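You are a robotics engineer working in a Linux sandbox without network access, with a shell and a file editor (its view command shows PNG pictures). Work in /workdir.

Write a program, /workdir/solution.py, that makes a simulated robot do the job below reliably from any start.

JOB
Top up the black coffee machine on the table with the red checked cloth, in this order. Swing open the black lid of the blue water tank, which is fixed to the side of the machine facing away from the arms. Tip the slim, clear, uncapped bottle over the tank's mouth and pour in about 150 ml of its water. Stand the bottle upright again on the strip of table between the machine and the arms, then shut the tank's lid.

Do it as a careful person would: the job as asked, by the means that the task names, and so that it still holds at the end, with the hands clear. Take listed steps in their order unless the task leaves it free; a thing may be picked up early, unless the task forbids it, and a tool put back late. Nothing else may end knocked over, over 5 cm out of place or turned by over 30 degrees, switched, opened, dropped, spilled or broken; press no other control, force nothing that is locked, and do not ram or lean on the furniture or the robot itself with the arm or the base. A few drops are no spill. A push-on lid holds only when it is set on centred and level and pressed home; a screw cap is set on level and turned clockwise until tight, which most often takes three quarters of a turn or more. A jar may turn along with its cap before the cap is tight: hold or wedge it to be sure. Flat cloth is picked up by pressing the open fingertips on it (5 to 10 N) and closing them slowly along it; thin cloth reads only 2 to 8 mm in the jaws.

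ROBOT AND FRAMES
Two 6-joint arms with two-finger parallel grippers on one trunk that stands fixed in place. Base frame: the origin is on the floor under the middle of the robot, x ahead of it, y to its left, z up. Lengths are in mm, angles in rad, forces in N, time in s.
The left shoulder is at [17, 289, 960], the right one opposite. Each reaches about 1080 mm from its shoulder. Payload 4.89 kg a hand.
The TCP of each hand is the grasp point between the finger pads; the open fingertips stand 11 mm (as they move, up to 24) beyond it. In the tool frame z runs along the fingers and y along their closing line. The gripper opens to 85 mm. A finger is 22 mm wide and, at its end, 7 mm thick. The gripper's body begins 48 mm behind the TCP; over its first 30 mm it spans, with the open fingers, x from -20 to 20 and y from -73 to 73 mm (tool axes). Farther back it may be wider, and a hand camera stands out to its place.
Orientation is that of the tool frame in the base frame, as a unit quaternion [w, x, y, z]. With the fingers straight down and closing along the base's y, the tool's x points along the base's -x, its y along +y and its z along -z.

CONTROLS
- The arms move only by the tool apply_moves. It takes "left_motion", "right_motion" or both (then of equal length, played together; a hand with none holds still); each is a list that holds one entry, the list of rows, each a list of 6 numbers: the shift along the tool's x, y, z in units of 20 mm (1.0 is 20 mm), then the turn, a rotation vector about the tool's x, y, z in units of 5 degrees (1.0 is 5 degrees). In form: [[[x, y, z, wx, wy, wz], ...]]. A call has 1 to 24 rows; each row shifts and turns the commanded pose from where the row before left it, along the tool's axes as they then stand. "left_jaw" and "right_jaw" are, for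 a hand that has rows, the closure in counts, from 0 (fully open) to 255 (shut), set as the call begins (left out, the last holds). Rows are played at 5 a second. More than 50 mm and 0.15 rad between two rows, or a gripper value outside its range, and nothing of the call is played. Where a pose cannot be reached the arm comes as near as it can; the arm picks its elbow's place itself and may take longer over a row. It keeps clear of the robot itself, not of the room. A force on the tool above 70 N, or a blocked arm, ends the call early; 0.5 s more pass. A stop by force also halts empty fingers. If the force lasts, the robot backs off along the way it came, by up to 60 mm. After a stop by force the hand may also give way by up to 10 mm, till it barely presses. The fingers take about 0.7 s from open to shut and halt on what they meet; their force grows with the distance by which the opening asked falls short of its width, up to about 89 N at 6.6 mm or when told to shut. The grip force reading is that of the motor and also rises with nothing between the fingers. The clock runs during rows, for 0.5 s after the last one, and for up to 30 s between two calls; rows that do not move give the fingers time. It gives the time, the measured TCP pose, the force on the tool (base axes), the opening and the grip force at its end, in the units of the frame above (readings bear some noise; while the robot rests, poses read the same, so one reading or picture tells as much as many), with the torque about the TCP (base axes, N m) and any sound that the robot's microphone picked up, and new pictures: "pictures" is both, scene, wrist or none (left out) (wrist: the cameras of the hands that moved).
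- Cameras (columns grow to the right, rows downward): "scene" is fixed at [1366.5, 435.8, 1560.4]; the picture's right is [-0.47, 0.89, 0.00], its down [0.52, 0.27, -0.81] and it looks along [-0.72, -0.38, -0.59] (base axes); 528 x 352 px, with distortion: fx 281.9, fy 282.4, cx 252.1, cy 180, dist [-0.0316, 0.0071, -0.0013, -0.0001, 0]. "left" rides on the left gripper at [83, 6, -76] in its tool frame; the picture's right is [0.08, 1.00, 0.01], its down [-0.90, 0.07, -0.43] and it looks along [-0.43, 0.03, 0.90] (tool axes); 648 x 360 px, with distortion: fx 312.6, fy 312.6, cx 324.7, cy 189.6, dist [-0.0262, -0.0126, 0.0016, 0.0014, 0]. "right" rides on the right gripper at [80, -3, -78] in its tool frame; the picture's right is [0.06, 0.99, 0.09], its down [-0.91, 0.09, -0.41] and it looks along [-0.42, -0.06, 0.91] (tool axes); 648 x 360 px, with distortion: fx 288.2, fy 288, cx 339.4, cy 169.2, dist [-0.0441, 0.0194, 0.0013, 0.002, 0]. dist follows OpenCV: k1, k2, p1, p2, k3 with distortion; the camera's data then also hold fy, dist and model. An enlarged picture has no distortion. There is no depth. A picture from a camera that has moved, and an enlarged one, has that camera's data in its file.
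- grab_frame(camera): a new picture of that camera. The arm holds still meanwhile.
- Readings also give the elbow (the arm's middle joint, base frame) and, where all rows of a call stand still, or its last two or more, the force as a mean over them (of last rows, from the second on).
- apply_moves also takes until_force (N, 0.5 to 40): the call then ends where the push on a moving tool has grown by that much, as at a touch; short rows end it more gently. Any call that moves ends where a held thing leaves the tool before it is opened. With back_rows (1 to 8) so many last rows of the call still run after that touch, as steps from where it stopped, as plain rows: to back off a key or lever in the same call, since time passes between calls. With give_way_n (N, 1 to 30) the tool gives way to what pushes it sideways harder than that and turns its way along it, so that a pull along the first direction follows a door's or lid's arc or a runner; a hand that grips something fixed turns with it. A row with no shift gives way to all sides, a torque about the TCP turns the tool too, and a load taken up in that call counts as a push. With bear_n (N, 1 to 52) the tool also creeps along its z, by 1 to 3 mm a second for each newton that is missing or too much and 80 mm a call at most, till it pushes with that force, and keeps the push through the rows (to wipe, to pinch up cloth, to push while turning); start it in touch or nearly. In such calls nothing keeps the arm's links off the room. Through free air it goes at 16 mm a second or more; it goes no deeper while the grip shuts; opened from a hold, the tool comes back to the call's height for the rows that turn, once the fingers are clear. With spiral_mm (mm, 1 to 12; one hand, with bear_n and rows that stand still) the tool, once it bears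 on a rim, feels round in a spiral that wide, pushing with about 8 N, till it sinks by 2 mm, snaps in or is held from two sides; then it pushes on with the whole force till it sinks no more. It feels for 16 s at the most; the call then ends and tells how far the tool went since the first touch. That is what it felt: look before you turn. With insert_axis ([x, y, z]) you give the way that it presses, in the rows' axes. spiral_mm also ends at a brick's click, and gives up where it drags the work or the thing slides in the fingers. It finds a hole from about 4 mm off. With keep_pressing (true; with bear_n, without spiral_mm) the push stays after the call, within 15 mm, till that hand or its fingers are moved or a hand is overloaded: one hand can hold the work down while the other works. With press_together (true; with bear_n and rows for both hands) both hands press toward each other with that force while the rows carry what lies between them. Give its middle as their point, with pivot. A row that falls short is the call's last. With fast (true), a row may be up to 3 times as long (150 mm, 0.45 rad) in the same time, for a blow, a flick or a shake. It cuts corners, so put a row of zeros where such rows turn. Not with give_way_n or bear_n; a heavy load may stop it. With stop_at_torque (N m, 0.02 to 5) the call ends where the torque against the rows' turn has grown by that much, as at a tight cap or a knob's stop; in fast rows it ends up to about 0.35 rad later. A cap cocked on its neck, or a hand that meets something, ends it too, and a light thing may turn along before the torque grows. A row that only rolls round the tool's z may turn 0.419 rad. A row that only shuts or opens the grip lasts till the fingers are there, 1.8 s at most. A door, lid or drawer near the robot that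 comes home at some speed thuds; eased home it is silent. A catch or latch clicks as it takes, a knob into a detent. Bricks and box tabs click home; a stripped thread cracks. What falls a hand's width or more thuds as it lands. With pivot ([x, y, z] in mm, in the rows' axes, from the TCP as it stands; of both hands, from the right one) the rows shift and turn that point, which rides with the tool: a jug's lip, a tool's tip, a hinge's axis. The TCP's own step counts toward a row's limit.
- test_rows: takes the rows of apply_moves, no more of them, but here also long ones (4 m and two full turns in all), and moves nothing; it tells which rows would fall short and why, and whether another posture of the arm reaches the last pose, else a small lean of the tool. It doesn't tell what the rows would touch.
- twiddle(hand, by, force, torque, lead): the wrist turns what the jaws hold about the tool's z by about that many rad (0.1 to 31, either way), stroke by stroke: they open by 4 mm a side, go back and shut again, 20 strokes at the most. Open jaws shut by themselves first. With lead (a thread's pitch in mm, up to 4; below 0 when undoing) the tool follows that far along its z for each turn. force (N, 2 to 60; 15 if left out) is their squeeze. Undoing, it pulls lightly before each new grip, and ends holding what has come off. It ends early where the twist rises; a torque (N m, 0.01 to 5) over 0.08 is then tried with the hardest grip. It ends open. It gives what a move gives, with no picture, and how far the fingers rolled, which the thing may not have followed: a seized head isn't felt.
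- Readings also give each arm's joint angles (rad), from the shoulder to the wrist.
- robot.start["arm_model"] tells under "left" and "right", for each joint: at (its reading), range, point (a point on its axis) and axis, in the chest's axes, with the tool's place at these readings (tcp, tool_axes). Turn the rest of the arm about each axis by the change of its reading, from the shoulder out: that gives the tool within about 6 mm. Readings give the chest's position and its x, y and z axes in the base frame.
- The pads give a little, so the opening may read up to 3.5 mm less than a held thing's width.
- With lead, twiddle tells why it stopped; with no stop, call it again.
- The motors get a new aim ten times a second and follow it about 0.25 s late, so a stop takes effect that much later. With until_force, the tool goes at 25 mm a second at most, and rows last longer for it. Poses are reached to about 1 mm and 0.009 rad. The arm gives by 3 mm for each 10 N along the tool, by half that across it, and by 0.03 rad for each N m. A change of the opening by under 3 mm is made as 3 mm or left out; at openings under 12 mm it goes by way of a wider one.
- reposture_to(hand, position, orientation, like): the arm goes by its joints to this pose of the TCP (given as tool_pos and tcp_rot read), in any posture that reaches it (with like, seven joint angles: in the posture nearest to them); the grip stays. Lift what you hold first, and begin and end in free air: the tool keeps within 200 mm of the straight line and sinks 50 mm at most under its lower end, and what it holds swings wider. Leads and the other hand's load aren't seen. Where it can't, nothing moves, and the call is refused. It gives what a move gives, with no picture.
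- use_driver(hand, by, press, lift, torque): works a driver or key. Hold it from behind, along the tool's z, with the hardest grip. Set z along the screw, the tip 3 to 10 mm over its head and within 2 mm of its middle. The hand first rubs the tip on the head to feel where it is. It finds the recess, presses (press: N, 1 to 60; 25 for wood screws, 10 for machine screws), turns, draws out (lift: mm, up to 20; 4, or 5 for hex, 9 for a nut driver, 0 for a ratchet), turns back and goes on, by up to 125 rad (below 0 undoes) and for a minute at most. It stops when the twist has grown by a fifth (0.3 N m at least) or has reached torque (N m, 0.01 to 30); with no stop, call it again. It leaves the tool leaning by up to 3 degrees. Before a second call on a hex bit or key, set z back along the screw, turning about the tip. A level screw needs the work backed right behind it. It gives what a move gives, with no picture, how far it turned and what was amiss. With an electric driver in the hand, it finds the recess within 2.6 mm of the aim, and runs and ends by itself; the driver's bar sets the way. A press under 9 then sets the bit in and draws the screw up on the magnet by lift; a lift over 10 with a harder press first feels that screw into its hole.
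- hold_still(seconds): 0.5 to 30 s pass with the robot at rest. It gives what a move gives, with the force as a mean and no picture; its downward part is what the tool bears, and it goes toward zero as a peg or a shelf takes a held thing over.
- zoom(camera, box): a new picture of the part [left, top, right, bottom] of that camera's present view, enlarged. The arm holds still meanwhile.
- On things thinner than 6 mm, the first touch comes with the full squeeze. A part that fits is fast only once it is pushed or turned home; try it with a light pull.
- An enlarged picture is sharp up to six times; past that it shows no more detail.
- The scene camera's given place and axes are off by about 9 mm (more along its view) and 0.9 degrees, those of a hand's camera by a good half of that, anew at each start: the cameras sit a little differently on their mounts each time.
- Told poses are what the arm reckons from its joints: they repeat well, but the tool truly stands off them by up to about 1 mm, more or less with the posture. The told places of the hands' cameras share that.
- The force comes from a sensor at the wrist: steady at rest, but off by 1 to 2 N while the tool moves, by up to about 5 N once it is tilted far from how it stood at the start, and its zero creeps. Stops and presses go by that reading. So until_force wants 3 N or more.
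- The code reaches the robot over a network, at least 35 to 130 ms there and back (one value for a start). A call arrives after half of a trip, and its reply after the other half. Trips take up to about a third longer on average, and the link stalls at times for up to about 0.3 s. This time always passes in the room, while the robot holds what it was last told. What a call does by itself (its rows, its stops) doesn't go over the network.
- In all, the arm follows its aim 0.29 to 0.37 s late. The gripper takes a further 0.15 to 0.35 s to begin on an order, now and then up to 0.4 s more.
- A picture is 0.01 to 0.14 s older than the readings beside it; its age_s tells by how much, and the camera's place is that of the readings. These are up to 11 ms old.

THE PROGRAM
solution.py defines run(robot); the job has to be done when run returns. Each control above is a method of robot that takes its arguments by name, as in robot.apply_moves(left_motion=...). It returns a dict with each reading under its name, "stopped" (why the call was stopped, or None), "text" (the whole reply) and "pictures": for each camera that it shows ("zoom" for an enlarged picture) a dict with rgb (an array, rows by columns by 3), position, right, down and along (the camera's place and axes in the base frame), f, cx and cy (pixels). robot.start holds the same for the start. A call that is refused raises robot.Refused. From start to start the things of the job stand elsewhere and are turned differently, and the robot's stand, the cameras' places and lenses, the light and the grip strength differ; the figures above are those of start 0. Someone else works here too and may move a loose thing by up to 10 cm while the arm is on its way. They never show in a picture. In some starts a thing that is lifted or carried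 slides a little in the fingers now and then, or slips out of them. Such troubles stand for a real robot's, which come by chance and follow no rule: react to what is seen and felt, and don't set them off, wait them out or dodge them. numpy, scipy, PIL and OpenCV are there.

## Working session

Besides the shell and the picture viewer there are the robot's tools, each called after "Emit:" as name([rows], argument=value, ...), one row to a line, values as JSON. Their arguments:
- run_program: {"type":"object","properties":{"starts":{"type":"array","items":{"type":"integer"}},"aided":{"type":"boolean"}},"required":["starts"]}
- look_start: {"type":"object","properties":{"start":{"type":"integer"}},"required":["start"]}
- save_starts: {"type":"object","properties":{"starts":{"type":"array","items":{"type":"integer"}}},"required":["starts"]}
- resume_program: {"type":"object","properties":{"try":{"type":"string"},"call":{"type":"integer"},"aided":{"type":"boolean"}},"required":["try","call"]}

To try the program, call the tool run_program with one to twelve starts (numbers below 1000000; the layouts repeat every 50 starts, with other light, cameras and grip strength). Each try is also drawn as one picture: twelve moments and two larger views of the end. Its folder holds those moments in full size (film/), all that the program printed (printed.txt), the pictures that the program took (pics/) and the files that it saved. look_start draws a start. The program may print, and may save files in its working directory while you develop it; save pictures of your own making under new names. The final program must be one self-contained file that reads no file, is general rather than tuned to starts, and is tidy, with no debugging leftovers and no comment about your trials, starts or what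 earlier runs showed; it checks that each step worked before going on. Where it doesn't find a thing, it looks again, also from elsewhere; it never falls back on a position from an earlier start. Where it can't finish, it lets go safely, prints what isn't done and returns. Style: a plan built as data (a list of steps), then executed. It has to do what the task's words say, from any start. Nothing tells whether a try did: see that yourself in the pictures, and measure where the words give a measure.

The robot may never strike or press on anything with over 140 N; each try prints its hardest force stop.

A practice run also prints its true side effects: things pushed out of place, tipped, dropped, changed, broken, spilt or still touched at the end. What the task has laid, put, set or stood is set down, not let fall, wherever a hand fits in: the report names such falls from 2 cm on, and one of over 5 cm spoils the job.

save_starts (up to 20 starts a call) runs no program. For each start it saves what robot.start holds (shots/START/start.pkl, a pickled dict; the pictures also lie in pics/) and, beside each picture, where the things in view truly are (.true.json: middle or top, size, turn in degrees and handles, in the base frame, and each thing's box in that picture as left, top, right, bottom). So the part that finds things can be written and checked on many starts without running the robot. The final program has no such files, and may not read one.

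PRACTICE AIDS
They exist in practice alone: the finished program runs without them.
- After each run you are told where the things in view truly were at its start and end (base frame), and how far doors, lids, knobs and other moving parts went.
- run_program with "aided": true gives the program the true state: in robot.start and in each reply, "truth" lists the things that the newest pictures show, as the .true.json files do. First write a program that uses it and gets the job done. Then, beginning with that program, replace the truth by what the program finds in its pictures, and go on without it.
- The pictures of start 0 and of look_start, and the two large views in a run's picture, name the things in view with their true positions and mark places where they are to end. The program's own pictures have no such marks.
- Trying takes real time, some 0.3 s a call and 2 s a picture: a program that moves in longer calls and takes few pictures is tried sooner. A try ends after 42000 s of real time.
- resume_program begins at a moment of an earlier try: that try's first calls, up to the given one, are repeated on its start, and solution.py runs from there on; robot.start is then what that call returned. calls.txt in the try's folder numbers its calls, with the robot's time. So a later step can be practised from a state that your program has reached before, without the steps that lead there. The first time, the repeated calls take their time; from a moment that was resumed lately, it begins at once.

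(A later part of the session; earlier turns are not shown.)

```bash
cd /workdir && sed -n 420,900p solution.py
```

```text
        return np.delete(np.array(self.reading[hand + "_joint angles"], float), 2)

    def width(self, hand):
        return self.reading[hand + "_width"]

    def force(self, hand, seconds=0.5):
        """The mean force on a hand at rest."""
        self.reading = self.robot.hold_still(seconds=seconds)
        return np.array(self.reading[hand + "_mean force"])

    def follow(self, hand, poses, **options):
        """Play one row for each pose; returns why the robot stopped early, or None."""
        for part in np.array_split(poses, -(-len(poses) // 24)):
            rows = step_between(np.concatenate([[self.aim[hand]], part[:-1]]), part) / ROW_UNITS
            motion = {hand + "_motion": [rows.tolist()]}
            if "fall short" in self.robot.test_rows(**motion)["text"]:
                raise Failed(f"the {hand} arm cannot go the way that was planned")
            self.reading = self.robot.apply_moves(**motion, **options)
            stopped = self.reading["stopped"]
            if not stopped and "out of reach" in self.reading["text"]:
                stopped = "out of reach"
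            self.aim[hand] = self.pose(hand) if stopped else part[-1]
            if stopped:
                return stopped
        return None

    def glide(self, hand, goals, mm=25.0, rad=0.08, **options):
        """Go straight from goal to goal, by at most mm and rad a row."""
        corners = [self.aim[hand], *goals]
        poses = np.concatenate([straight(a, b, mm, rad) for a, b in zip(corners, corners[1:])])
        return self.follow(hand, poses, **options)

    def swing(self, hand, waypoints, pace=1.0):
        """Go from waypoint to waypoint by the joints, easing in and out of every call."""
        self.aim[hand] = self.pose(hand)
        for a, b in zip(waypoints, waypoints[1:]):
            fine = tool_pose(hand, np.linspace(a, b, 400))
            steps = step_between(fine[:-1], fine[1:])
            effort = np.maximum(np.linalg.norm(steps[:, :3], axis=1) / 38, np.linalg.norm(steps[:, 3:], axis=1) / 0.115)
            effort = np.r_[0, np.cumsum(np.maximum(effort, np.abs(b - a).max() / 399 / 0.13))] / pace
            calls = int(effort[-1] / 21) + 1
            count = int(effort[-1] / calls) + 3
            speed = np.tile(np.minimum(np.minimum(np.arange(count) + 1, count - np.arange(count)), 3), calls)
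            share = np.interp(np.cumsum(speed) / speed.sum() * effort[-1], effort, np.linspace(0, 1, 400))
            for poses in np.split(tool_pose(hand, a + share[:, None] * (b - a)), calls):
                stopped = self.follow(hand, poses)
                if stopped or np.linalg.norm(step_between(self.pose(hand), poses[-1])[:3]) > 12:
                    raise Failed(f"the {hand} arm did not get through: {stopped or 'it is off its way'}")

    def look(self, camera):
        self.reading = self.robot.hold_still(seconds=0.5)
        return self.robot.grab_frame(camera=camera)["pictures"][camera]

    def look_closer(self, camera, span):
        """An enlarged picture that spans this angle, about the place where subjects are put."""
        first = self.robot.start["pictures"][camera]
        size = np.array(first["rgb"].shape[1::-1])
        half = size / 2 * min(span * first["f"] / size[1], 1)
        middle = np.clip([first["cx"], first["cy"] - first["f"] * np.tan(ABOVE_MIDDLE)], half, size - half)
        box = np.r_[middle - half, middle + half].round().astype(int).tolist()
        self.reading = self.robot.hold_still(seconds=0.5)
        return self.robot.zoom(camera=camera, box=box)["pictures"]["zoom"]

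    def set_jaw(self, hand, width):
        counts = int(np.clip(round(255 * (1 - width / OPEN)), 0, 255))
        self.reading = self.robot.apply_moves(**{hand + "_motion": [[[0.0] * 6] * 3], hand + "_jaw": counts})


# ---------------------------------------------------------------- choosing how to do each step

def best_of(rate, ranges, count=4000, rounds=7, brood=200, hints=(), first_spread=0.1):
    """A random search that narrows in on the choice of the highest merit; returns both."""
    low, high = np.array(ranges, float).T
    choices = np.vstack([RNG.uniform(low, high, (count, len(low))), *hints])
    merit = np.concatenate([rate(part) for part in np.array_split(choices, count // 2000 + 1)])
    for spread in first_spread * 0.7 ** np.arange(rounds):
        best = np.argsort(-merit)[:brood // 10]
        parents, one, other = choices[RNG.choice(best, (3, brood))]
        noise = spread * (high - low) * RNG.normal(size=parents.shape)
        fresh = np.clip(parents + noise + (one - other) * RNG.uniform(-0.7, 0.7, (brood, 1)).clip(0), low, high)
        choices, merit = np.vstack([choices[best], fresh]), np.r_[merit[best], rate(fresh)]
    return merit.max(), choices[merit.argmax()]


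def blend(*shares):
    """One merit from several margins, each given as a share of what would be ample; below 0 if one is lacking."""
    shares = np.clip(np.broadcast_arrays(*shares), -3, 1)
    least = shares.min(0)
    return np.where(least > 0, least * (0.7 + 0.3 * shares.mean(0)), np.minimum(shares, 0).sum(0))


FINGERTIPS = np.vstack([grid(np.linspace(-11, 11, 7), [-7.5, 0, 7.5], np.linspace(-12, 24, 13)),
                        grid([-7, 0, 7], [-12.5, 12.5], np.linspace(-12, 12, 9))])
LID_LEAD = 3 * DEG
BACK_OFF = shift(0, 0, -40.0)


def lid_half_thickness(points):
    """Half the thickness of the lid's plate or handle above points of the lid frame."""
    x, y = points[..., 0], points[..., 1]
    dx, dy = np.abs(x - HANDLE_MIDDLE[0]) - HANDLE_HALF + 8, y - HANDLE_MIDDLE[1] + 8
    off_bar = np.hypot(np.maximum(dx, 0), np.maximum(dy, 0)) + np.minimum(np.maximum(dx, dy), 0) - 8
    half = np.where((np.abs(off_bar) < HANDLE_RADIUS) & (y > 0),
                    np.sqrt(np.abs(HANDLE_RADIUS ** 2 - off_bar ** 2)), -np.inf)
    x0, x1, y0, y1, z0, z1 = LID_BOXES[0]
    return np.where((x > x0) & (x < x1) & (y > y0) & (y < y1), (z1 - z0) / 2, half)


def lid_touches(styles, side, angles):
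    """Poses in the lid frame at which shut fingertips touch the handle from below (side -1) or above (1).

    A style is: the place along the handle, the fingers' bearing in the lid's plane, their dip
    through that plane with the lid shut and with it open, and their roll.
    """
    along, bearing, dip_shut, dip_open, roll = styles.T[..., None]
    dip = dip_shut + (dip_open - dip_shut) * np.clip(angles / LID_OPEN, 0, 1)
    poses = (shift(*HANDLE_MIDDLE) @ shift(along, 2.5, 0) @ turn(2, -bearing) @ turn(0, np.pi / 2 + dip)
             @ turn(2, roll) @ shift(0, 0, -6.0))
    points = carry(poses, FINGERTIPS)
    poses[..., 2, 3] += side * (lid_half_thickness(points) - side * (points[..., 2] - HANDLE_MIDDLE[2])).max(-1)
    return poses


@dataclass
class Stroke:
    """A way to push the lid along its arc."""
    merit: float
    style: np.ndarray
    hand: str
    side: int

    def poses(self, machine, angles):
        angles = np.atleast_1d(angles)
        return machine @ turn(0, angles) @ lid_touches(self.style[None], self.side, angles)[0]


def choose_stroke(room, hand, side):
    """The roomiest way to lift the lid by its handle (side -1) or to press it shut (side 1)."""
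    room = replace(room, lid_angles=())
    angles = np.linspace(-LID_LEAD * (side < 0), LID_OPEN + LID_LEAD * (side > 0), 7)
    body = hand_balls(SHUT, pads=False)
    tips = np.pad(FINGERTIPS[FINGERTIPS[:, 2] > 23], ((0, 0), (0, 1)))

    def rate(styles):
        touches = lid_touches(styles, side, angles)
        paths = room.machine @ turn(0, angles) @ touches
        paths = np.concatenate([paths[:, :1] @ BACK_OFF, paths, paths[:, -1:] @ BACK_OFF], 1)
        _, slack, gap = room.rate(hand, paths, body)
        lid_gap = box_gap(place_balls(touches, body), LID_BOXES).min(-1)
        tip_gap = box_gap(place_balls(turn(0, angles) @ touches, tips), MACHINE_BOXES + [TANK_BOX]).min(-1)
        askew = 0.5 * styles[:, 2] ** 2 + 0.3 * styles[:, 3] ** 2 + 0.1 * np.sin(2 * styles[:, 4]) ** 2
        return blend(slack / 0.2, gap / 18, lid_gap / 9, tip_gap / 7) * (1 - askew)

    ranges = [(-34, 34), (-100 * DEG, 100 * DEG), (-10 * DEG, 35 * DEG), (-45 * DEG, 35 * DEG), (-2.4, 3.9)]
    return Stroke(*best_of(rate, ranges), hand, side)


STAND_OFF = shift(0, 0, -85.0)
LIFT = shift(0, 0, 80.0)
SAG = 25.0
HELD_WIDTH = 2 * BOTTLE_RADIUS
TILTS = np.array([CARRY_TILT, 62 * DEG, 78 * DEG, 90 * DEG, MOST_TILT])


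def bottle_gap(balls):
    """Least gap between a bottle and balls of its frame."""
    out, up = np.hypot(balls[..., 0], balls[..., 1])[..., None], balls[..., 2, None]
    heights = np.linspace(0, BOTTLE_HEIGHT, 40)
    apart = np.hypot(np.maximum(out - np.interp(heights, *BOTTLE_SHAPE.T), 0), up - heights)
    return (apart.min(-1) - balls[..., 3]).min(-1)


def side_grips():
    """Tool poses in the bottle frame that hold its body from the side and touch it with the pads alone."""
    height, pitch, roll = grid([75, 90, 105], np.array([5, 13, 19, 25]) * DEG, [0, np.pi]).T
    grips = shift(0, 0, height) @ turn(1, np.pi / 2 + pitch) @ turn(2, roll)
    return grips[bottle_gap(place_balls(grips, hand_balls(HELD_WIDTH, pads=False))) > 2.5]


def laden_balls(grip, sags=(0,)):
    """Balls that cover a hand and the bottle in it, slid down by each of the sags."""
    return np.vstack([hand_balls(HELD_WIDTH), *place_balls(np.linalg.inv(shift(0, 0, sags) @ grip), BOTTLE_BALLS)])


def tipped(styles, tilts):
    """Poses in the machine frame of a bottle tipped over the tank, with its lip just above the mouth.

    A style is: the bearing toward which it pours, the lip's place along the tank, the bottle's
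    spin about its own axis, and extra height.
    """
    bearing, along, spin, extra = styles.T[..., None]
    rise = 18 + extra + BOTTLE_HEIGHT * np.maximum(np.cos(tilts), 0) + (BOTTLE_RADIUS - NECK_RADIUS) * np.sin(tilts)
    return (shift(*MOUTH) @ shift(along, 0, rise) @ turn(2, bearing) @ shift(-18, 0, 0) @ turn(1, tilts)
            @ shift(-NECK_RADIUS, 0, -BOTTLE_HEIGHT) @ turn(2, spin))


def choose_tipping(room, hand, grip, near, hints=()):
    """The roomiest style of pouring with this grip, not far from the joint angles near."""
    def rate(styles):
        joints, slack, gap = room.rate(hand, room.machine @ tipped(styles, TILTS) @ grip, laden_balls(grip))
        way = np.linalg.norm(np.nan_to_num(joints[:, 0] - near) * JOINT_WEIGHTS, axis=1)
        return blend(slack / 0.3, gap / 14) * (1 - 0.06 * way - styles[:, 3] / 200 - np.abs(styles[:, 1]) / 300)

    return best_of(rate, [(-200 * DEG, 20 * DEG), (-22, 22), (-130 * DEG, 130 * DEG), (0, 25)], 500, 4, 60, hints)


def choose_stances(room, hand, grip, spots, step):
    """For each spot, the roomiest side from which to take or leave the bottle.

    Returns the merits, the bottle's spins and the joint angles with the bottle lifted.
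    """
    spins = np.arange(0, 2 * np.pi, step)
    poses = (room.standing(spots.T)[:, None] @ turn(2, spins) @ grip).reshape(-1, 4, 4)
    joints, slack, gap = room.rate(hand, np.stack([poses @ STAND_OFF, poses, LIFT @ poses], 1), hand_balls(OPEN))
    merit = blend(slack / 0.25, gap / 25).reshape(len(spots), -1)
    best = np.argmax(merit + 0.1 * ndimage.gaussian_filter1d(merit.clip(0), 0.3 / step, mode="wrap"), 1)
    rows = np.arange(len(spots))
    return merit[rows, best], spins[best], joints[rows * len(spins) + best, -1]


def on_strip(spots):
    """Whether a bottle at these spots stands wholly on the strip."""
    middle, half = np.add(STRIP[0::2], STRIP[1::2]) / 2, np.subtract(STRIP[1::2], STRIP[0::2]) / 2
    return np.all(np.abs(spots - middle) <= half - BOTTLE_RADIUS, axis=-1)


def free_spots(room):
    """Spots of the table with room for the bottle, those along the strip's middle among them."""
    spots = grid(np.arange(-195, 216, 25), np.mean(STRIP[2:]) + np.r_[-22, 0:401:40])
    return spots[room.elbow_room(spots) > BOTTLE_RADIUS + 3]


def choose_spot(room, hand, grip, wanted):
    """The free spot nearest to the wanted one at which this grip has room to leave the bottle."""
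    spots = free_spots(room)
    spots = spots[choose_stances(room, hand, grip, spots, 3 * DEG)[0] > 0]
    if not len(spots):
        raise Failed(f"the {hand} hand has no room to leave the bottle")
    return spots[np.argmin(np.linalg.norm(spots - wanted, axis=1) + 500 * (on_strip(wanted) & ~on_strip(spots)))]


@dataclass
class Leg:
    """One hand's turn with the bottle: it takes it, pours if tipping is given, and leaves it at the spot.

    grip is the one for which its moves were last found to have room.
    """
    hand: str
    grip: np.ndarray
    spot: np.ndarray
    tipping: np.ndarray = None


def choose_legs(room, with_pour):
    """The roomiest way of the bottle onto the strip, by way of the tank if asked.

    Where no one hand reaches everything, the hands pass the bottle on by standing it on the table.
    """
    spots = np.vstack([room.bottle, free_spots(room)])
    room = replace(room, bottle=None)
    holds = list(itertools.product(SIDES, side_grips()))
    merits, _, joints = map(np.array, zip(*(choose_stances(room, *hold, spots, 9 * DEG) for hold in holds)))

    def cost(merit):
        return 1 / np.maximum(merit, 1e-6)

    reach = cost(merits) + [[grip[2, 3] / 150] for _, grip in holds]
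    crowding = cost(np.minimum((room.elbow_room(spots) - BOTTLE_RADIUS) / 25, 1))
    way = np.linalg.norm(np.nan_to_num(joints[:, :, None] - joints[:, None]) * JOINT_WEIGHTS, axis=-1)
    moving = reach[:, :, None] + reach[:, None] + crowding + 0.1 * way
    pouring, tippings = np.full_like(moving, 1e7), {}
    for k in range(len(holds) * with_pour):
        merit, tippings[k] = choose_tipping(room, *holds[k], joints[k, 0])
        pouring[k] = moving[k] + 2 * cost(merit)
    count = len(spots)
    graph = np.block([[moving.min(0), pouring.min(0)], [np.zeros((count, count)), moving.min(0)]])
    total, before = dijkstra(graph, indices=0 if with_pour else count, return_predecessors=True)
    node = count + np.argmin(total[count:] + 1e6 * ~on_strip(spots))
    if total[node] > 1e3 or not on_strip(spots[node - count]):
        raise Failed("the hands have no room to handle the bottle")
    legs = []
    while before[node] >= 0:
        pours, a, b = before[node] < count <= node, before[node] % count, node % count
        k = (pouring if pours else moving)[:, a, b].argmin()
        legs.insert(0, Leg(*holds[k], spots[b], tippings[k] if pours else None))
        node = before[node]
    return legs


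def choose_rest(room, hand):
    """Joint angles at which an arm waits, swung aside as far as it has room."""
    joints = grid(np.linspace(-0.7, -0.3, 5), [-0.25, -0.1], [1.3], [1.0], [1.57], [0])
    return joints[np.argmax(np.minimum(room.gap(hand, joints, hand_balls(OPEN)), 2 * CLEARANCE))]


@dataclass
class Subject:
    """Something to look at: its middle's pose and its points in the machine frame, and where to see it from.

    head_on is what a view along its x axis is worth, against one from the side.
    """
    middle: np.ndarray
    points: np.ndarray
    slants: tuple
    distances: tuple
    head_on: float = 1.0


def bottle_subject(pose, *wishes):
    points = carry(pose, grid([-25, 25], [-25, 25], [10, 50, 100, 180]))
    return Subject(pose @ shift(0, 0, BOTTLE_HEIGHT / 2), points, *wishes)


def choose_view(room, hand, eye, subject, near, before):
    """Joint angles, not far from near, at which a hand's camera has the subject in clear view.

    eye is the camera's pose in the tool frame; the view is to differ from the views before.
    """
    ample = np.clip(room.gap(hand, choose_rest(room, hand), hand_balls(OPEN)), CLEARANCE, 2 * CLEARANCE)

    def cameras(choices):
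        bearing, slant, distance, roll = choices.T
        return (subject.middle @ turn(2, bearing) @ turn(1, np.pi - slant) @ turn(2, roll + bearing)
                @ shift(0, 0, -distance) @ turn(0, -ABOVE_MIDDLE))

    def rate(choices):
        poses = cameras(choices)
        joints, slack, gap = room.rate(hand, (room.machine @ poses @ np.linalg.inv(eye))[:, None], hand_balls(OPEN))
        eyes = poses[:, None, :3, 3]
        against_tank = hidden(subject.points, 3 * subject.points - 2 * eyes, [TANK_BOX])
        clear = 1 - np.maximum(room.hides(eyes, subject.points), 0.15 * against_tank).mean(1)
        way = np.linalg.norm(np.nan_to_num(joints[:, 0] - near) * JOINT_WEIGHTS, axis=1)
        steps = [step_between(view.pose, room.machine @ poses) for view in before]
        novelty = [np.hypot(step[:, 3], step[:, 4]) / (28 * DEG) for step in steps]
        novelty += [np.abs(step[:, 5]) / (50 * DEG) for step in steps]
        aside = np.interp(np.abs(np.sin(choices[:, 0])), [0, 0.55], [subject.head_on, 1])
        upward = np.clip(poses[:, 2, 2], 0, 0.5)
        worth = (0.02 + clear ** 2) * aside * (1 - 1.5 * upward)
        return blend(slack / 0.25, gap / ample, *novelty) * worth * (1 - 0.06 * way)

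    merit, choice = best_of(rate, [(-np.pi, np.pi), subject.slants, subject.distances, (-np.pi, np.pi)], 1900, 3, 100)
    if merit <= 0:
        raise Failed(f"the {hand} hand has no place to look from")
    return solve_arm(hand, room.machine @ cameras(choice) @ np.linalg.inv(eye))


# ---------------------------------------------------------------- pictures

FAINT_EDGE, CHANCE_EDGES = 0.1, 0.1


class View:
    """One picture. Its camera's pose is the told one, put right by the camera's entry in mounts."""

    def __init__(self, camera, picture, mounts):
        self.camera, self.mounts = camera, mounts
        self.rgb = np.asarray(picture["rgb"], np.float32)
        axes = np.column_stack([picture["right"], picture["down"], picture["along"]])
        self.told = make_pose(picture["position"], Rotation.from_matrix(axes).as_matrix())
        self.focus = np.array([picture["f"], picture.get("fy") or picture["f"]])
        self.centre = np.array([picture["cx"], picture["cy"]])
        self.dist = np.zeros(5) if picture.get("dist") is None else np.asarray(picture["dist"])
        self.redness = (self.rgb[..., 0] - self.rgb[..., 1]) / (self.rgb[..., 0] + self.rgb[..., 1] + 30)
        tone = cv2.GaussianBlur(np.sqrt(self.rgb + 10), (0, 0), 1.0)
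        down, right = np.gradient(tone, axis=(0, 1))
        slope = right + 1j * down
        edges = -(slope ** 2).sum(-1) / ((np.abs(slope) ** 2).sum(-1) + FAINT_EDGE ** 2)
        self.edges = np.dstack([edges.real, edges.imag])

    @property
    def pose(self):
        return self.told @ twist(self.mounts[self.camera])

    def pixels(self, points):
        """Where points of the base frame appear; NaN if they lie behind or far beside the camera."""
        x, y, z = np.moveaxis(carry(np.linalg.inv(self.pose), points), -1, 0)
        z = np.where(z > 0.45 * np.hypot(x, y), z, np.nan)
        x, y = x / z, y / z
        k1, k2, p1, p2, k3 = self.dist
        r = x * x + y * y
        gain = 1 + r * (k1 + r * (k2 + r * k3))
        bent = [x * gain + 2 * p1 * x * y + p2 * (r + 2 * x * x), y * gain + 2 * p2 * x * y + p1 * (r + 2 * y * y)]
        return np.stack(bent, -1) * self.focus + self.centre

    def along_edges(self, points, tangents):
        """For points of curves: near 1 where an edge of the picture runs along the curve, NaN out of view."""
        pixels = self.pixels(points)
        x, y = np.moveaxis(self.pixels(points + tangents) - pixels, -1, 0)
        edge_x, edge_y = np.moveaxis(sample(self.edges, pixels), -1, 0)
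        strength = np.hypot(edge_x, edge_y) + 1e-9
        agreement = (edge_x * (x * x - y * y) + edge_y * 2 * x * y) / (strength * (x * x + y * y) + 1e-12)
        return strength * np.maximum(agreement, 0) ** 8


def sample(image, pixels):
    """The image's values at pixels, NaN outside it."""
    flat = np.nan_to_num(pixels, nan=-9).reshape(len(pixels), -1, 2).astype(np.float32)
    values = cv2.remap(image, flat, None, cv2.INTER_LINEAR, borderMode=cv2.BORDER_CONSTANT, borderValue=(np.nan,) * 4)
    return values.reshape(pixels.shape[:-1] + image.shape[2:])


# ---------------------------------------------------------------- finding the table and the machine

CHECK = np.array([39.5, 38.5])
CLOTH = shift(5.2, -124.6, TABLE_Z) @ np.diag([*CHECK, 1, 1])
CELL = 12
USUAL_TABLE = shift(600, 0, 720)
ROUGH_DOUBT, FINE_DOUBT = 12.0, 6.5
MOUNT_DOUBT = np.array([4.0, 4.0, 6.0, 0.45 * DEG, 0.45 * DEG, 0.45 * DEG])


def floor_plan(frame, reach, step):
    """A square of points in a frame's x-y plane, indexed by x and y."""
    line = np.arange(-reach + step / 2, reach, step)
    return carry(frame, np.stack([*np.meshgrid(line, line, indexing="ij"), np.zeros((len(line),) * 2)], -1))


def read_checks(view, machine, reach=10):
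    """For points of the table's plane (machine frame): the checks' two waves, and whether they show clean."""
    points = floor_plan(CLOTH, reach, 1 / CELL)
    redness = sample(view.redness, view.pixels(carry(machine, points)))
    shown = ndimage.minimum_filter(np.isfinite(redness), CELL + 1, mode="constant")
    redness = np.nan_to_num(redness).astype(float)
    window = np.r_[0.5, np.ones(CELL - 1), 0.5] / CELL

    def mean(values):
        return cv2.sepFilter2D(values, -1, window, window)

    phase = 2 * np.pi * carry(np.linalg.inv(CLOTH), points)[..., :2]
    waves = mean(redness[..., None] * np.cos(phase)) + 1j * mean(redness[..., None] * np.sin(phase))
    power = np.abs(waves).prod(-1)
    clean = shown & (4 * power > 0.72 * (mean(redness ** 2) - mean(redness) ** 2)) & (power > 0.03 ** 2)
    if clean.any():
        clean &= power > 0.35 * np.median(power[clean])
    return points, waves, clean, shown


def on_table(points, margin):
    low, high = np.add(TABLE_TOP[0::2], margin), np.subtract(TABLE_TOP[1::2], margin)
    return np.all((points[..., :2] > low) & (points[..., :2] < high), -1)


def in_sight(eye, points, margin=15.0):
    """Whether points of the table's plane lie on its top and clear of the machine, as seen from eye."""
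    boxes = np.array(MACHINE_BOXES + [TANK_BOX]) + margin / 2 * np.array([-1, 1, -1, 1, -1, 0])
    return on_table(points, margin) & ~hidden(eye, points, boxes)


def sight_weights(clean, shown):
    """How much each point speaks for lying on the cloth and in sight."""
    return np.where(clean, 1.0, -0.5 * shown)


def spot_machine(views):
    """The machine's rough pose, from the run of the checks and from where they show; None if they don't."""
    pitch, bins = 4.0, 1024
    frequency = np.add.outer(*np.outer([1, 1j], np.fft.fftshift(np.fft.fftfreq(bins, pitch))[1:]))
    guesses = []
    for view in views:
        redness = np.nan_to_num(sample(view.redness, view.pixels(floor_plan(USUAL_TABLE, 700, pitch))))
        spectrum = np.abs(np.fft.fftshift(np.fft.fft2(redness, (bins, bins))))[1:, 1:]
        spectrum *= np.rot90(spectrum) * (np.abs(np.abs(frequency) * CHECK.mean() - 1) < 0.2)
        peak, eye = frequency.flat[spectrum.argmax()], view.pose[2, 3]
        guesses.append((spectrum.max(), np.angle(peak), eye - (eye - USUAL_TABLE[2, 3]) * abs(peak) * CHECK.mean()))
    _, yaw, height = max(guesses)
    frame = shift(*USUAL_TABLE[:2, 3], height) @ turn(2, yaw) @ np.linalg.inv(MAP_MIDDLE)
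    readings = [[part[::CELL // 2, ::CELL // 2] for part in read_checks(view, frame, 18)] for view in views]
    bare = np.vstack([points[clean] for points, _, clean, _ in readings])
    if len(bare) < 60:
        return None
    middle = np.percentile(bare, [2, 98], axis=0).mean(0)

    def placed(choices):
        x, y, quarters = choices.T
        return shift(*middle) @ shift(x, y, 0) @ turn(2, np.floor(quarters) * np.pi / 2) @ np.linalg.inv(MAP_MIDDLE)

    def rate(choices):
        back, merit = np.linalg.inv(placed(choices)).astype(np.float32), 0
        for view, (points, _, clean, shown) in zip(views, readings):
            near = shown & (np.abs(points - middle).max(-1) < 370)
            marks = np.vstack([carry(np.linalg.inv(frame), view.pose[:3, 3]), points[near]]).astype(np.float32)
```

```bash
cd /workdir && sed -n 900,1260p solution.py
```

```text
            marks = np.vstack([carry(np.linalg.inv(frame), view.pose[:3, 3]), points[near]]).astype(np.float32)
            marks = carry(back, marks)
            merit = merit + in_sight(marks[:, :1], marks[:, 1:]) @ sight_weights(clean, shown)[near]
        return merit / len(bare)

    found = [best_of(rate, [(-110, 110), (-110, 110), (k, k)], 100, 4, 30) for k in range(4)]
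    return frame @ placed(max(found, key=lambda pair: pair[0])[1])


def match_checks(view, machine, doubt):
    """Points of the cloth (machine frame) and the pixels at which they show; doubt is how far off they may lie."""
    points, waves, clean, shown = (part[::CELL // 2, ::CELL // 2] for part in read_checks(view, machine))
    if clean.sum() < 20:
        return np.zeros((0, 3)), np.zeros((0, 2))
    eye, mean = carry(np.linalg.inv(machine), view.pose[:3, 3]), waves[clean].mean(0)
    slips = np.pad((np.angle(mean) / (2 * np.pi) + grid([-1, 0, 1], [-1, 0, 1])) * CHECK, ((0, 0), (0, 1)))[:, None]
    sighted = in_sight(eye - slips, points[shown] - slips)
    best = np.argmax(sighted @ sight_weights(clean, shown)[shown] - (slips ** 2).sum((1, 2)) / doubt ** 2)
    clean[shown] &= sighted[best]
    warp = np.pad(np.angle(waves[clean] / mean) / (2 * np.pi) * CHECK, ((0, 0), (0, 1)))
    return points[clean] - slips[best] - warp, view.pixels(carry(machine, points[clean]))


def fit_machine(views, machine, first_doubt=FINE_DOUBT):
    """The machine's pose that fits the checks in all views; the cameras' mounts are put right on the way.

    Also returns how far the checks are off in the worst view, in pixels.
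    """
    mounts = views[0].mounts

    def misses(guess):
        mounts.update(zip(mounts, guess[4:].reshape(-1, 6) * MOUNT_DOUBT))
        pose = machine @ shift(*guess[:3]) @ turn(2, guess[3] * DEG)
        return [np.nan_to_num(view.pixels(carry(pose, points)) - pixels) for view, (points, pixels) in matches]

    def costs(guess):
        return np.r_[np.vstack(misses(guess)).ravel() / 0.3, guess[4:] * 0.5]

    for doubt in first_doubt, FINE_DOUBT, FINE_DOUBT:
        matches = [(view, match_checks(view, machine, doubt)) for view in views]
        if not any(len(points) for _, (points, _) in matches):
            raise Failed("the cloth's checks do not show clearly")
        guess = np.r_[np.zeros(4), (np.array(list(mounts.values())) / MOUNT_DOUBT).ravel()]
        guess = optimize.least_squares(costs, guess, loss="soft_l1", max_nfev=30).x
        worst = max(np.median(np.hypot(*miss.T)) for miss in misses(guess) if len(miss))
        machine = machine @ shift(*guess[:3]) @ turn(2, guess[3] * DEG)
    return machine, worst


def map_clutter(views, machine, bottle):
    """For each cell of the table's map, the distance to the nearest part of the top not seen bare."""
    cells = floor_plan(MAP_MIDDLE, MAP_REACH, MAP_STEP)
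    pattern = -np.clip(2 * np.cos(2 * np.pi * carry(np.linalg.inv(CLOTH), cells)[..., :2]), -1, 1).sum(-1)
    mean = partial(ndimage.gaussian_filter, sigma=1.7)

    def spread(a, b):
        return mean(a * b) - mean(a) * mean(b)

    bare = ~on_table(cells, 20) | (np.linalg.norm(cells[..., :2] - bottle, axis=-1) < BOTTLE_RADIUS + 15)
    for view in views:
        tone = np.log(sample(view.rgb.sum(-1), view.pixels(carry(machine, cells))) + 40).astype(float)
        bare |= spread(tone, pattern) > 0.9 * np.sqrt(spread(pattern, pattern) * (spread(tone, tone) + 1e-3))
    return ndimage.distance_transform_edt(~ndimage.binary_opening(~bare)) * MAP_STEP


# ---------------------------------------------------------------- finding the bottle and its water

def radial(bearings):
    return np.stack([np.cos(bearings), np.sin(bearings), np.zeros_like(bearings)], -1)


def outline(eyes):
    """Points, tangents and outward directions of the bottle's outline from each eye, in the bottle frame."""
    x, y, z = eyes.T[..., None]
    bearing, away = np.arctan2(y, x), np.hypot(x, y)
    heights = np.arange(13, BOTTLE_HEIGHT, 5.0)
    radii = np.interp(heights, *BOTTLE_SHAPE.T)
    slopes = np.interp(heights + 1, *BOTTLE_SHAPE.T) - radii
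    with np.errstate(invalid="ignore"):
        aside = np.arccos((radii - slopes * (heights - z)) * np.cos(FACET / 2) / away)
    parts = []
    for side in -1, 1:
        outward = radial(np.round((bearing + side * aside) / FACET) * FACET)
        parts.append([outward * radii[:, None] + heights[:, None] * Z, outward * slopes[:, None] + Z, outward])
    rim, foot = np.linspace(-2.9, 2.9, 14), np.linspace(-1.1, 1.1, 14)
    from_above = away * np.cos(foot) - BOTTLE_RADIUS < 0.75 * z
    for arc, corner in (rim, BOTTLE_SHAPE[-1] - 0.7), (foot, BOTTLE_SHAPE[from_above.astype(int)]):
        outward = radial(bearing + arc)
        parts.append([outward * 0.98 * corner[..., 1:] + corner[..., :1] * Z, np.cross(outward, Z), outward])
    return np.concatenate(parts, 2)


def outline_match(view, poses, machine):
    """How well a bottle at each of the poses fits a view: its wall shows two edges, and it tints what is behind."""
    points, tangents, outward = outline((np.linalg.inv(poses) @ view.pose)[:, :3, 3])
    axes = np.swapaxes(poses[:, :3, :3], 1, 2)
    points, tangents, outward = carry(poses, points), tangents @ axes, outward @ axes
    inside, outside = (sample(view.redness, view.pixels(points + mm * outward)) for mm in (-3.5, 1))
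    tint = 0.3 * np.clip(20 * (outside - inside), -1, 1) - np.clip((inside - 0.22) / 0.12, 0, 1)
    match = sum(view.along_edges(points + mm * outward, tangents) for mm in (-3.3, -0.5)) / 2 - CHANCE_EDGES + tint
    back = np.linalg.inv(machine)
    match[hidden(carry(back, view.pose[:3, 3]), carry(back, points), MACHINE_BOXES[:1])] = 0
    return np.nan_to_num(match).mean(1)


def spot_bottle(room, views, around, reach):
    """How surely each view shows the bottle standing, at the likeliest spot within reach of another, and that spot."""
    def matches(choices):
        poses = room.standing(choices.T) @ turn(2, choices[:, 2] if choices.shape[1] > 2 else 0)
        return np.array([outline_match(view, poses, room.machine) for view in views])

    def rate(choices):
        return matches(choices).mean(0) + 0.06 * np.exp(-((choices[:, :2] - around) ** 2).sum(1) / 12 ** 2)

    _, rough = best_of(rate, np.add.outer(around, [-reach, reach]), reach ** 2 // 5, 2, 200, [around], 2 / reach)
    _, choice = best_of(rate, [*np.add.outer(rough, [-5, 5]), (0, FACET)], 400, 5, 100)
    return matches(choice[None])[:, 0], choice[:2]


def see_grip(room, hand, sightings, grip):
    """By which grip near the given one a hand holds the bottle, from pairs of a view and that hand's pose.

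    Returns the merit, the grip and the bottle's pose as each view sees it: the other hand's
    camera may see it a little aside.
    """
    def grips(slides):
        x, y, z, pitch, yaw, _ = slides.T
        return shift(*grip[:3, 3]) @ shift(x, y, z) @ turn(1, pitch) @ turn(0, yaw) @ shift(*-grip[:3, 3]) @ grip

    def placed(slides):
        for view, tool in sightings:
            poses = tool @ np.linalg.inv(grips(slides))
            if view.camera != hand:
                poses[:, :3, 3] += slides[:, 5:] * np.cross(poses[:, :3, 2], view.pose[:3, 2])
            yield view, poses

    def match(slides):
        return np.mean([outline_match(view, poses, room.machine) for view, poses in placed(slides)], 0)

    def rate(slides):
        return match(slides) - 0.01 * np.linalg.norm(slides / [2.3, 1.5, 12, 5 * DEG, 1 * DEG, 4], axis=1)

    near = np.outer([12, 2, 36, 12 * DEG, 1 * DEG, 5], [-1, 1])
    far = np.vstack([near[:2], [(20, 75), (-25 * DEG, 25 * DEG)], near[4:]])
    found = [best_of(rate, ranges, 3000, 12, 300, [ranges.mean(1)], 0.12) for ranges in (0.4 * near, near, far)]
    _, slide = max(found, key=lambda pair: pair[0])
    slides = slide + np.outer(np.arange(-12, 12, 0.25), np.eye(6)[2])
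    slides = slides[[ndimage.gaussian_filter1d(rate(slides), 9).argmax()]]
    return match(slides)[0], grips(slides)[0], [poses[0] for _, poses in placed(slides)]


BORE = np.array([[2.5, 31.0], [9.5, 36.2], [130, 36.2], [175, 17.0], [195, 17.0]])
SLICES = np.arange(BORE[0, 0] + 0.25, BOTTLE_HEIGHT, 0.5)
VOLUMES = np.arange(4.0, 450.0)


def water_volume(tilt, levels):
    """What a bottle at this tilt holds up to levels above the middle of its foot."""
    radii = np.interp(SLICES, *BORE.T)
    share = np.clip(np.subtract.outer(levels, SLICES * np.cos(tilt)) / (radii * max(np.sin(tilt), 0.01)), -1, 1)
    return (np.arccos(-share) + share * np.sqrt(1 - share ** 2)) @ radii ** 2 * 0.5 / 1000


def inner_wall(count=150000):
    """Points evenly strewn over the bottle's inner wall and floor, and the outward normals there."""
    heights, floor = RNG.uniform(BORE[0, 0] - BORE[0, 1] / 2, BORE[3, 0], count), BORE[0, 0]
    outward = radial(RNG.uniform(0, 2 * np.pi, count))
    radii = np.interp(heights, *BORE.T) * np.sqrt(1 - np.maximum(floor - heights, 0) * 2 / BORE[0, 1])
    slopes = np.interp(heights + 0.5, *BORE.T) - np.interp(heights - 0.5, *BORE.T)
    normals = np.where((heights < floor)[:, None], -Z, outward - slopes[:, None] * Z)
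    return outward * radii[:, None] + np.maximum(heights, floor)[:, None] * Z, normals


def water_match(view, pose, hand=()):
    """For each of the VOLUMES, how well the line where so much water meets the wall fits the view.

    Only that part of the line counts which lies neither behind the hand's balls nor behind water.
    """
    points, normals = inner_wall()
    points, normals, eye = carry(pose, points), normals @ pose[:3, :3].T, view.pose[:3, 3]
    tangents, rays = np.cross(normals, Z), eye - points
    match = view.along_edges(points.reshape(500, -1, 3), tangents.reshape(500, -1, 3)).ravel()
    seen = np.isfinite(match) & ((rays[:, 2] > 0) | ((rays * normals).sum(1) > 0)) & ~screened(eye, points, hand)
    weights = seen * np.linalg.norm(np.cross(tangents, rays), axis=1) / np.linalg.norm(rays, axis=1)
    levels = np.arange(-40, 140, 0.25)
    bins = np.searchsorted(levels + 0.125, points[:, 2] - pose[2, 3])
    total, length = (ndimage.gaussian_filter1d(np.bincount(bins, values, len(levels))[:len(levels)], 1.5)
                     for values in (np.nan_to_num(match - CHANCE_EDGES) * weights, weights))
    return np.interp(VOLUMES, water_volume(np.arccos(min(pose[2, 2], 1)), levels), total / (length + 80))


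# ---------------------------------------------------------------- pouring by measure

AMOUNT, NEAR_ENOUGH, LARGEST_SPLASH = 150.0, 7.0, 60.0
GAUGE_TILTS = CARRY_TILT + np.array([0, 7, 14]) * DEG
SPLASH_TILTS = np.linspace(72 * DEG, MOST_TILT, 61)
ROW_TIME, WEIR_FLOW = 0.2, 0.63
LIKELY_FILLING = np.interp(VOLUMES, [120, 180, 300, 360], [-0.1, 0, 0, -0.1])
WATER_SEEN = 0.035


def splash_course(tilt, rows):
    """The tilts, row by row, that tip the bottle, hold it for so many rows and tip it back."""
    ramp = tilt - np.array([12, 9, 6, 3]) * DEG
    return np.r_[ramp, np.full(rows, tilt), ramp[::-1]]


def outflow(volume, course):
    """How much of the volume runs over the bottle's lip, as over a weir, in a course of tilts."""
    levels, left = np.arange(-90, 110, 2.0), volume
    for tilt in course:
        lip = max(BORE[-2:] @ [np.cos(tilt), -np.sin(tilt)])
        head = np.interp(left, water_volume(tilt, levels), levels) - lip
        left -= ROW_TIME * WEIR_FLOW * max(head, 0) ** 1.5
    return volume - left


def likeliest_volume(evidence):
    """The middle of the evidence's highest peak, which may be split between the line's near and far half."""
    near = np.abs(VOLUMES - VOLUMES[evidence.argmax()]) < 25
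    return VOLUMES[near][ndimage.gaussian_filter1d(evidence, 11)[near].argmax()]


class Measure:
    """Keeps count of the water that has left the bottle, and doses the next splash.

    evidence holds, for the start and after each splash, what speaks for each of the VOLUMES.
    """

    def __init__(self):
        self.evidence, self.likely, self.previews, self.flows = [0.0], LIKELY_FILLING, [], None
        self.poured = self.left = self.before = self.tilt = self.extra_tilt = 0.0

    def preview(self, match):
        """Take in the water_match of a view of the standing bottle."""
        self.previews.append(ndimage.gaussian_filter1d(match, 9))

    def read(self, one, other):
        """Take in the water_match of two cameras, which may disagree by a steady amount."""
        biases = np.arange(-18, 19)
        match = np.interp(np.add.outer(biases, VOLUMES), VOLUMES, one)
        match += np.interp(np.add.outer(-biases, VOLUMES), VOLUMES, other)
        self.evidence[-1] += ndimage.gaussian_filter1d(match / 2, 5) + self.likely + np.mean(self.previews or [0], 0)
        bias = np.argmax(np.max(self.evidence, 2).sum(0) - 0.001 * np.abs(biases))
        first, last = self.evidence[0][bias], self.evidence[-1][bias]
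        self.left = likeliest_volume(last)
        self.poured = likeliest_volume(first) - self.left
        if last.max() - last[np.abs(VOLUMES - self.left) > 30].max() < WATER_SEEN:
            raise Failed("the water in the bottle does not show clearly")

    def next_splash(self):
        """The course of tilts for the next part of the amount, put right by how the last one came out."""
        if self.flows is not None:
            error = self.tilt - np.interp(max(self.before - self.left, 1), self.flows, SPLASH_TILTS)
            self.extra_tilt += 0.7 * np.clip(error, -2.5 * DEG, 2.5 * DEG)
        missing = AMOUNT - self.poured
        amount = min(missing, 6 + 0.7 * missing, LARGEST_SPLASH)
        rows = int(np.clip(amount / 3.5, 4, 16))
        self.flows = [outflow(self.left, splash_course(tilt, rows)) for tilt in SPLASH_TILTS]
        self.before, self.tilt = self.left, np.interp(amount, self.flows, SPLASH_TILTS)
        self.likely = -0.0005 * np.abs(VOLUMES - self.left + amount) - 0.001 * np.maximum(VOLUMES - self.left - 10, 0)
        self.evidence.append(0.0)
        self.previews.clear()
        return splash_course(min(self.tilt + self.extra_tilt, MOST_TILT), rows)


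# ---------------------------------------------------------------- the job

GRIP_WIDTH, HIGHEST_GRIP = 68.0, 124.0
SAME_HEIGHT = 6.0
LATCH_FORCE = 60.0
BOTTLE_SEEN, BOTTLE_CONFIRMED = 0.26, 0.16
GLANCES = grid([0], [0], [0], [0.3, -0.1], [0], [-0.6, 0.6])


class Job:
    """The steps of the job, and what they have found out."""

    def __init__(self, robot):
        self.hands = Hands(robot)
        self.mounts = {camera: np.zeros(6) for camera in ("scene", *SIDES)}
        self.eyes = {hand: np.linalg.inv(self.hands.pose(hand)) @ self.look(hand).told for hand in SIDES}
        self.room = Room(machine=shift(5000, 0, 0))
        self.leg = self.grip = None
        self.measure, self.gauged_from, self.times_unseen = Measure(), [], 0

    # ------------------------------------------------------------ getting about and looking

    def room_for(self, hand, later=()):
        """The room with the other arm in it, as it stands and at the joint angles that it takes later."""
        joints = np.vstack([self.hands.joints(OTHER[hand]), *later])
        return replace(self.room, other_arm=np.concatenate(arm_balls(OTHER[hand], joints, hand_balls(OPEN)), -2))

    def go(self, hand, joints):
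        here = solve_arm(hand, self.hands.pose(hand))
        if np.abs(joints - here).max() < 0.02:
            return
        if self.grip is not None and hand == self.leg.hand:
            balls = laden_balls(self.grip, (0, max(HIGHEST_GRIP - self.grip[2, 3], SAG)))
            self.hands.swing(hand, self.room_for(hand).route(hand, here, joints, balls, self.grip), pace=0.6)
        else:
            balls = hand_balls(min(self.hands.width(hand), OPEN))
            self.hands.swing(hand, self.room_for(hand).route(hand, here, joints, balls))

    def look(self, camera, at=None):
        """A new view; enlarged on the bottle's size if the subject that the camera faces is given."""
        if at is None:
            return View(camera, self.hands.look(camera), self.mounts)
        away = (self.room.machine @ at.middle - self.hands.pose(camera) @ self.eyes[camera])[:3, 3]
        return View(camera, self.hands.look_closer(camera, 270 / np.linalg.norm(away)), self.mounts)

    def face(self, hand, subject, before=(), near=None, later=()):
        """Bring a hand's camera to where it sees the subject."""
        near = self.hands.joints(hand) if near is None else near
        self.go(hand, choose_view(self.room_for(hand, later), hand, self.eyes[hand], subject, near, before))

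    def rest(self, hand):
        self.go(hand, choose_rest(self.room, hand))

    def stand_back(self):
        for hand in SIDES:
            self.rest(hand)

    # ------------------------------------------------------------ the table and the machine

    def look_around(self):
        """Find the machine roughly; returns the views that it took."""
        views = [self.look(camera) for camera in self.mounts]
        machine = spot_machine(views)
        for glance, hand in itertools.product(GLANCES, SIDES):
            if machine is None:
                joints = self.hands.joints(hand)
                self.go(hand, joints + glance)
                views.append(self.look(hand))
                self.go(hand, joints)
                machine = spot_machine(views)
        if machine is None:
            raise Failed("the checked cloth is not in view")
        self.room.machine, _ = fit_machine(views, machine, ROUGH_DOUBT)
        return views

    def survey(self):
        """Find the machine, the bottle and the bare parts of the table; learn how the cameras sit."""
        self.mounts.update({camera: np.zeros(6) for camera in self.mounts})
        first, views = self.look_around(), []
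        points = floor_plan(MAP_MIDDLE, 270, 77).reshape(-1, 3)
        table = Subject(MAP_MIDDLE, points[in_sight(points + Z, points)], (5 * DEG, 55 * DEG), (480, 750))
        for hand in SIDES:
            self.rest(OTHER[hand])
            for _ in range(4):
                self.face(hand, table, [view for view in first + views if view.camera == hand])
                views.append(self.look(hand))
            self.room.machine, miss = fit_machine(first + views, self.room.machine)
        again = spot_machine(first + views)
        if miss > 2.5 or again is None or np.linalg.norm(step_between(again, self.room.machine)[:2]) > 2 * ROUGH_DOUBT:
            raise Failed("the views disagree on the machine's place")
        merits, spot = spot_bottle(self.room, views, MAP_MIDDLE[:2, 3], 250)
        if (merits > BOTTLE_SEEN).sum() < 2:
            raise Failed("the bottle is not in view")
        self.room.bottle, self.room.clutter = spot, map_clutter(first + views, self.room.machine, spot)
```

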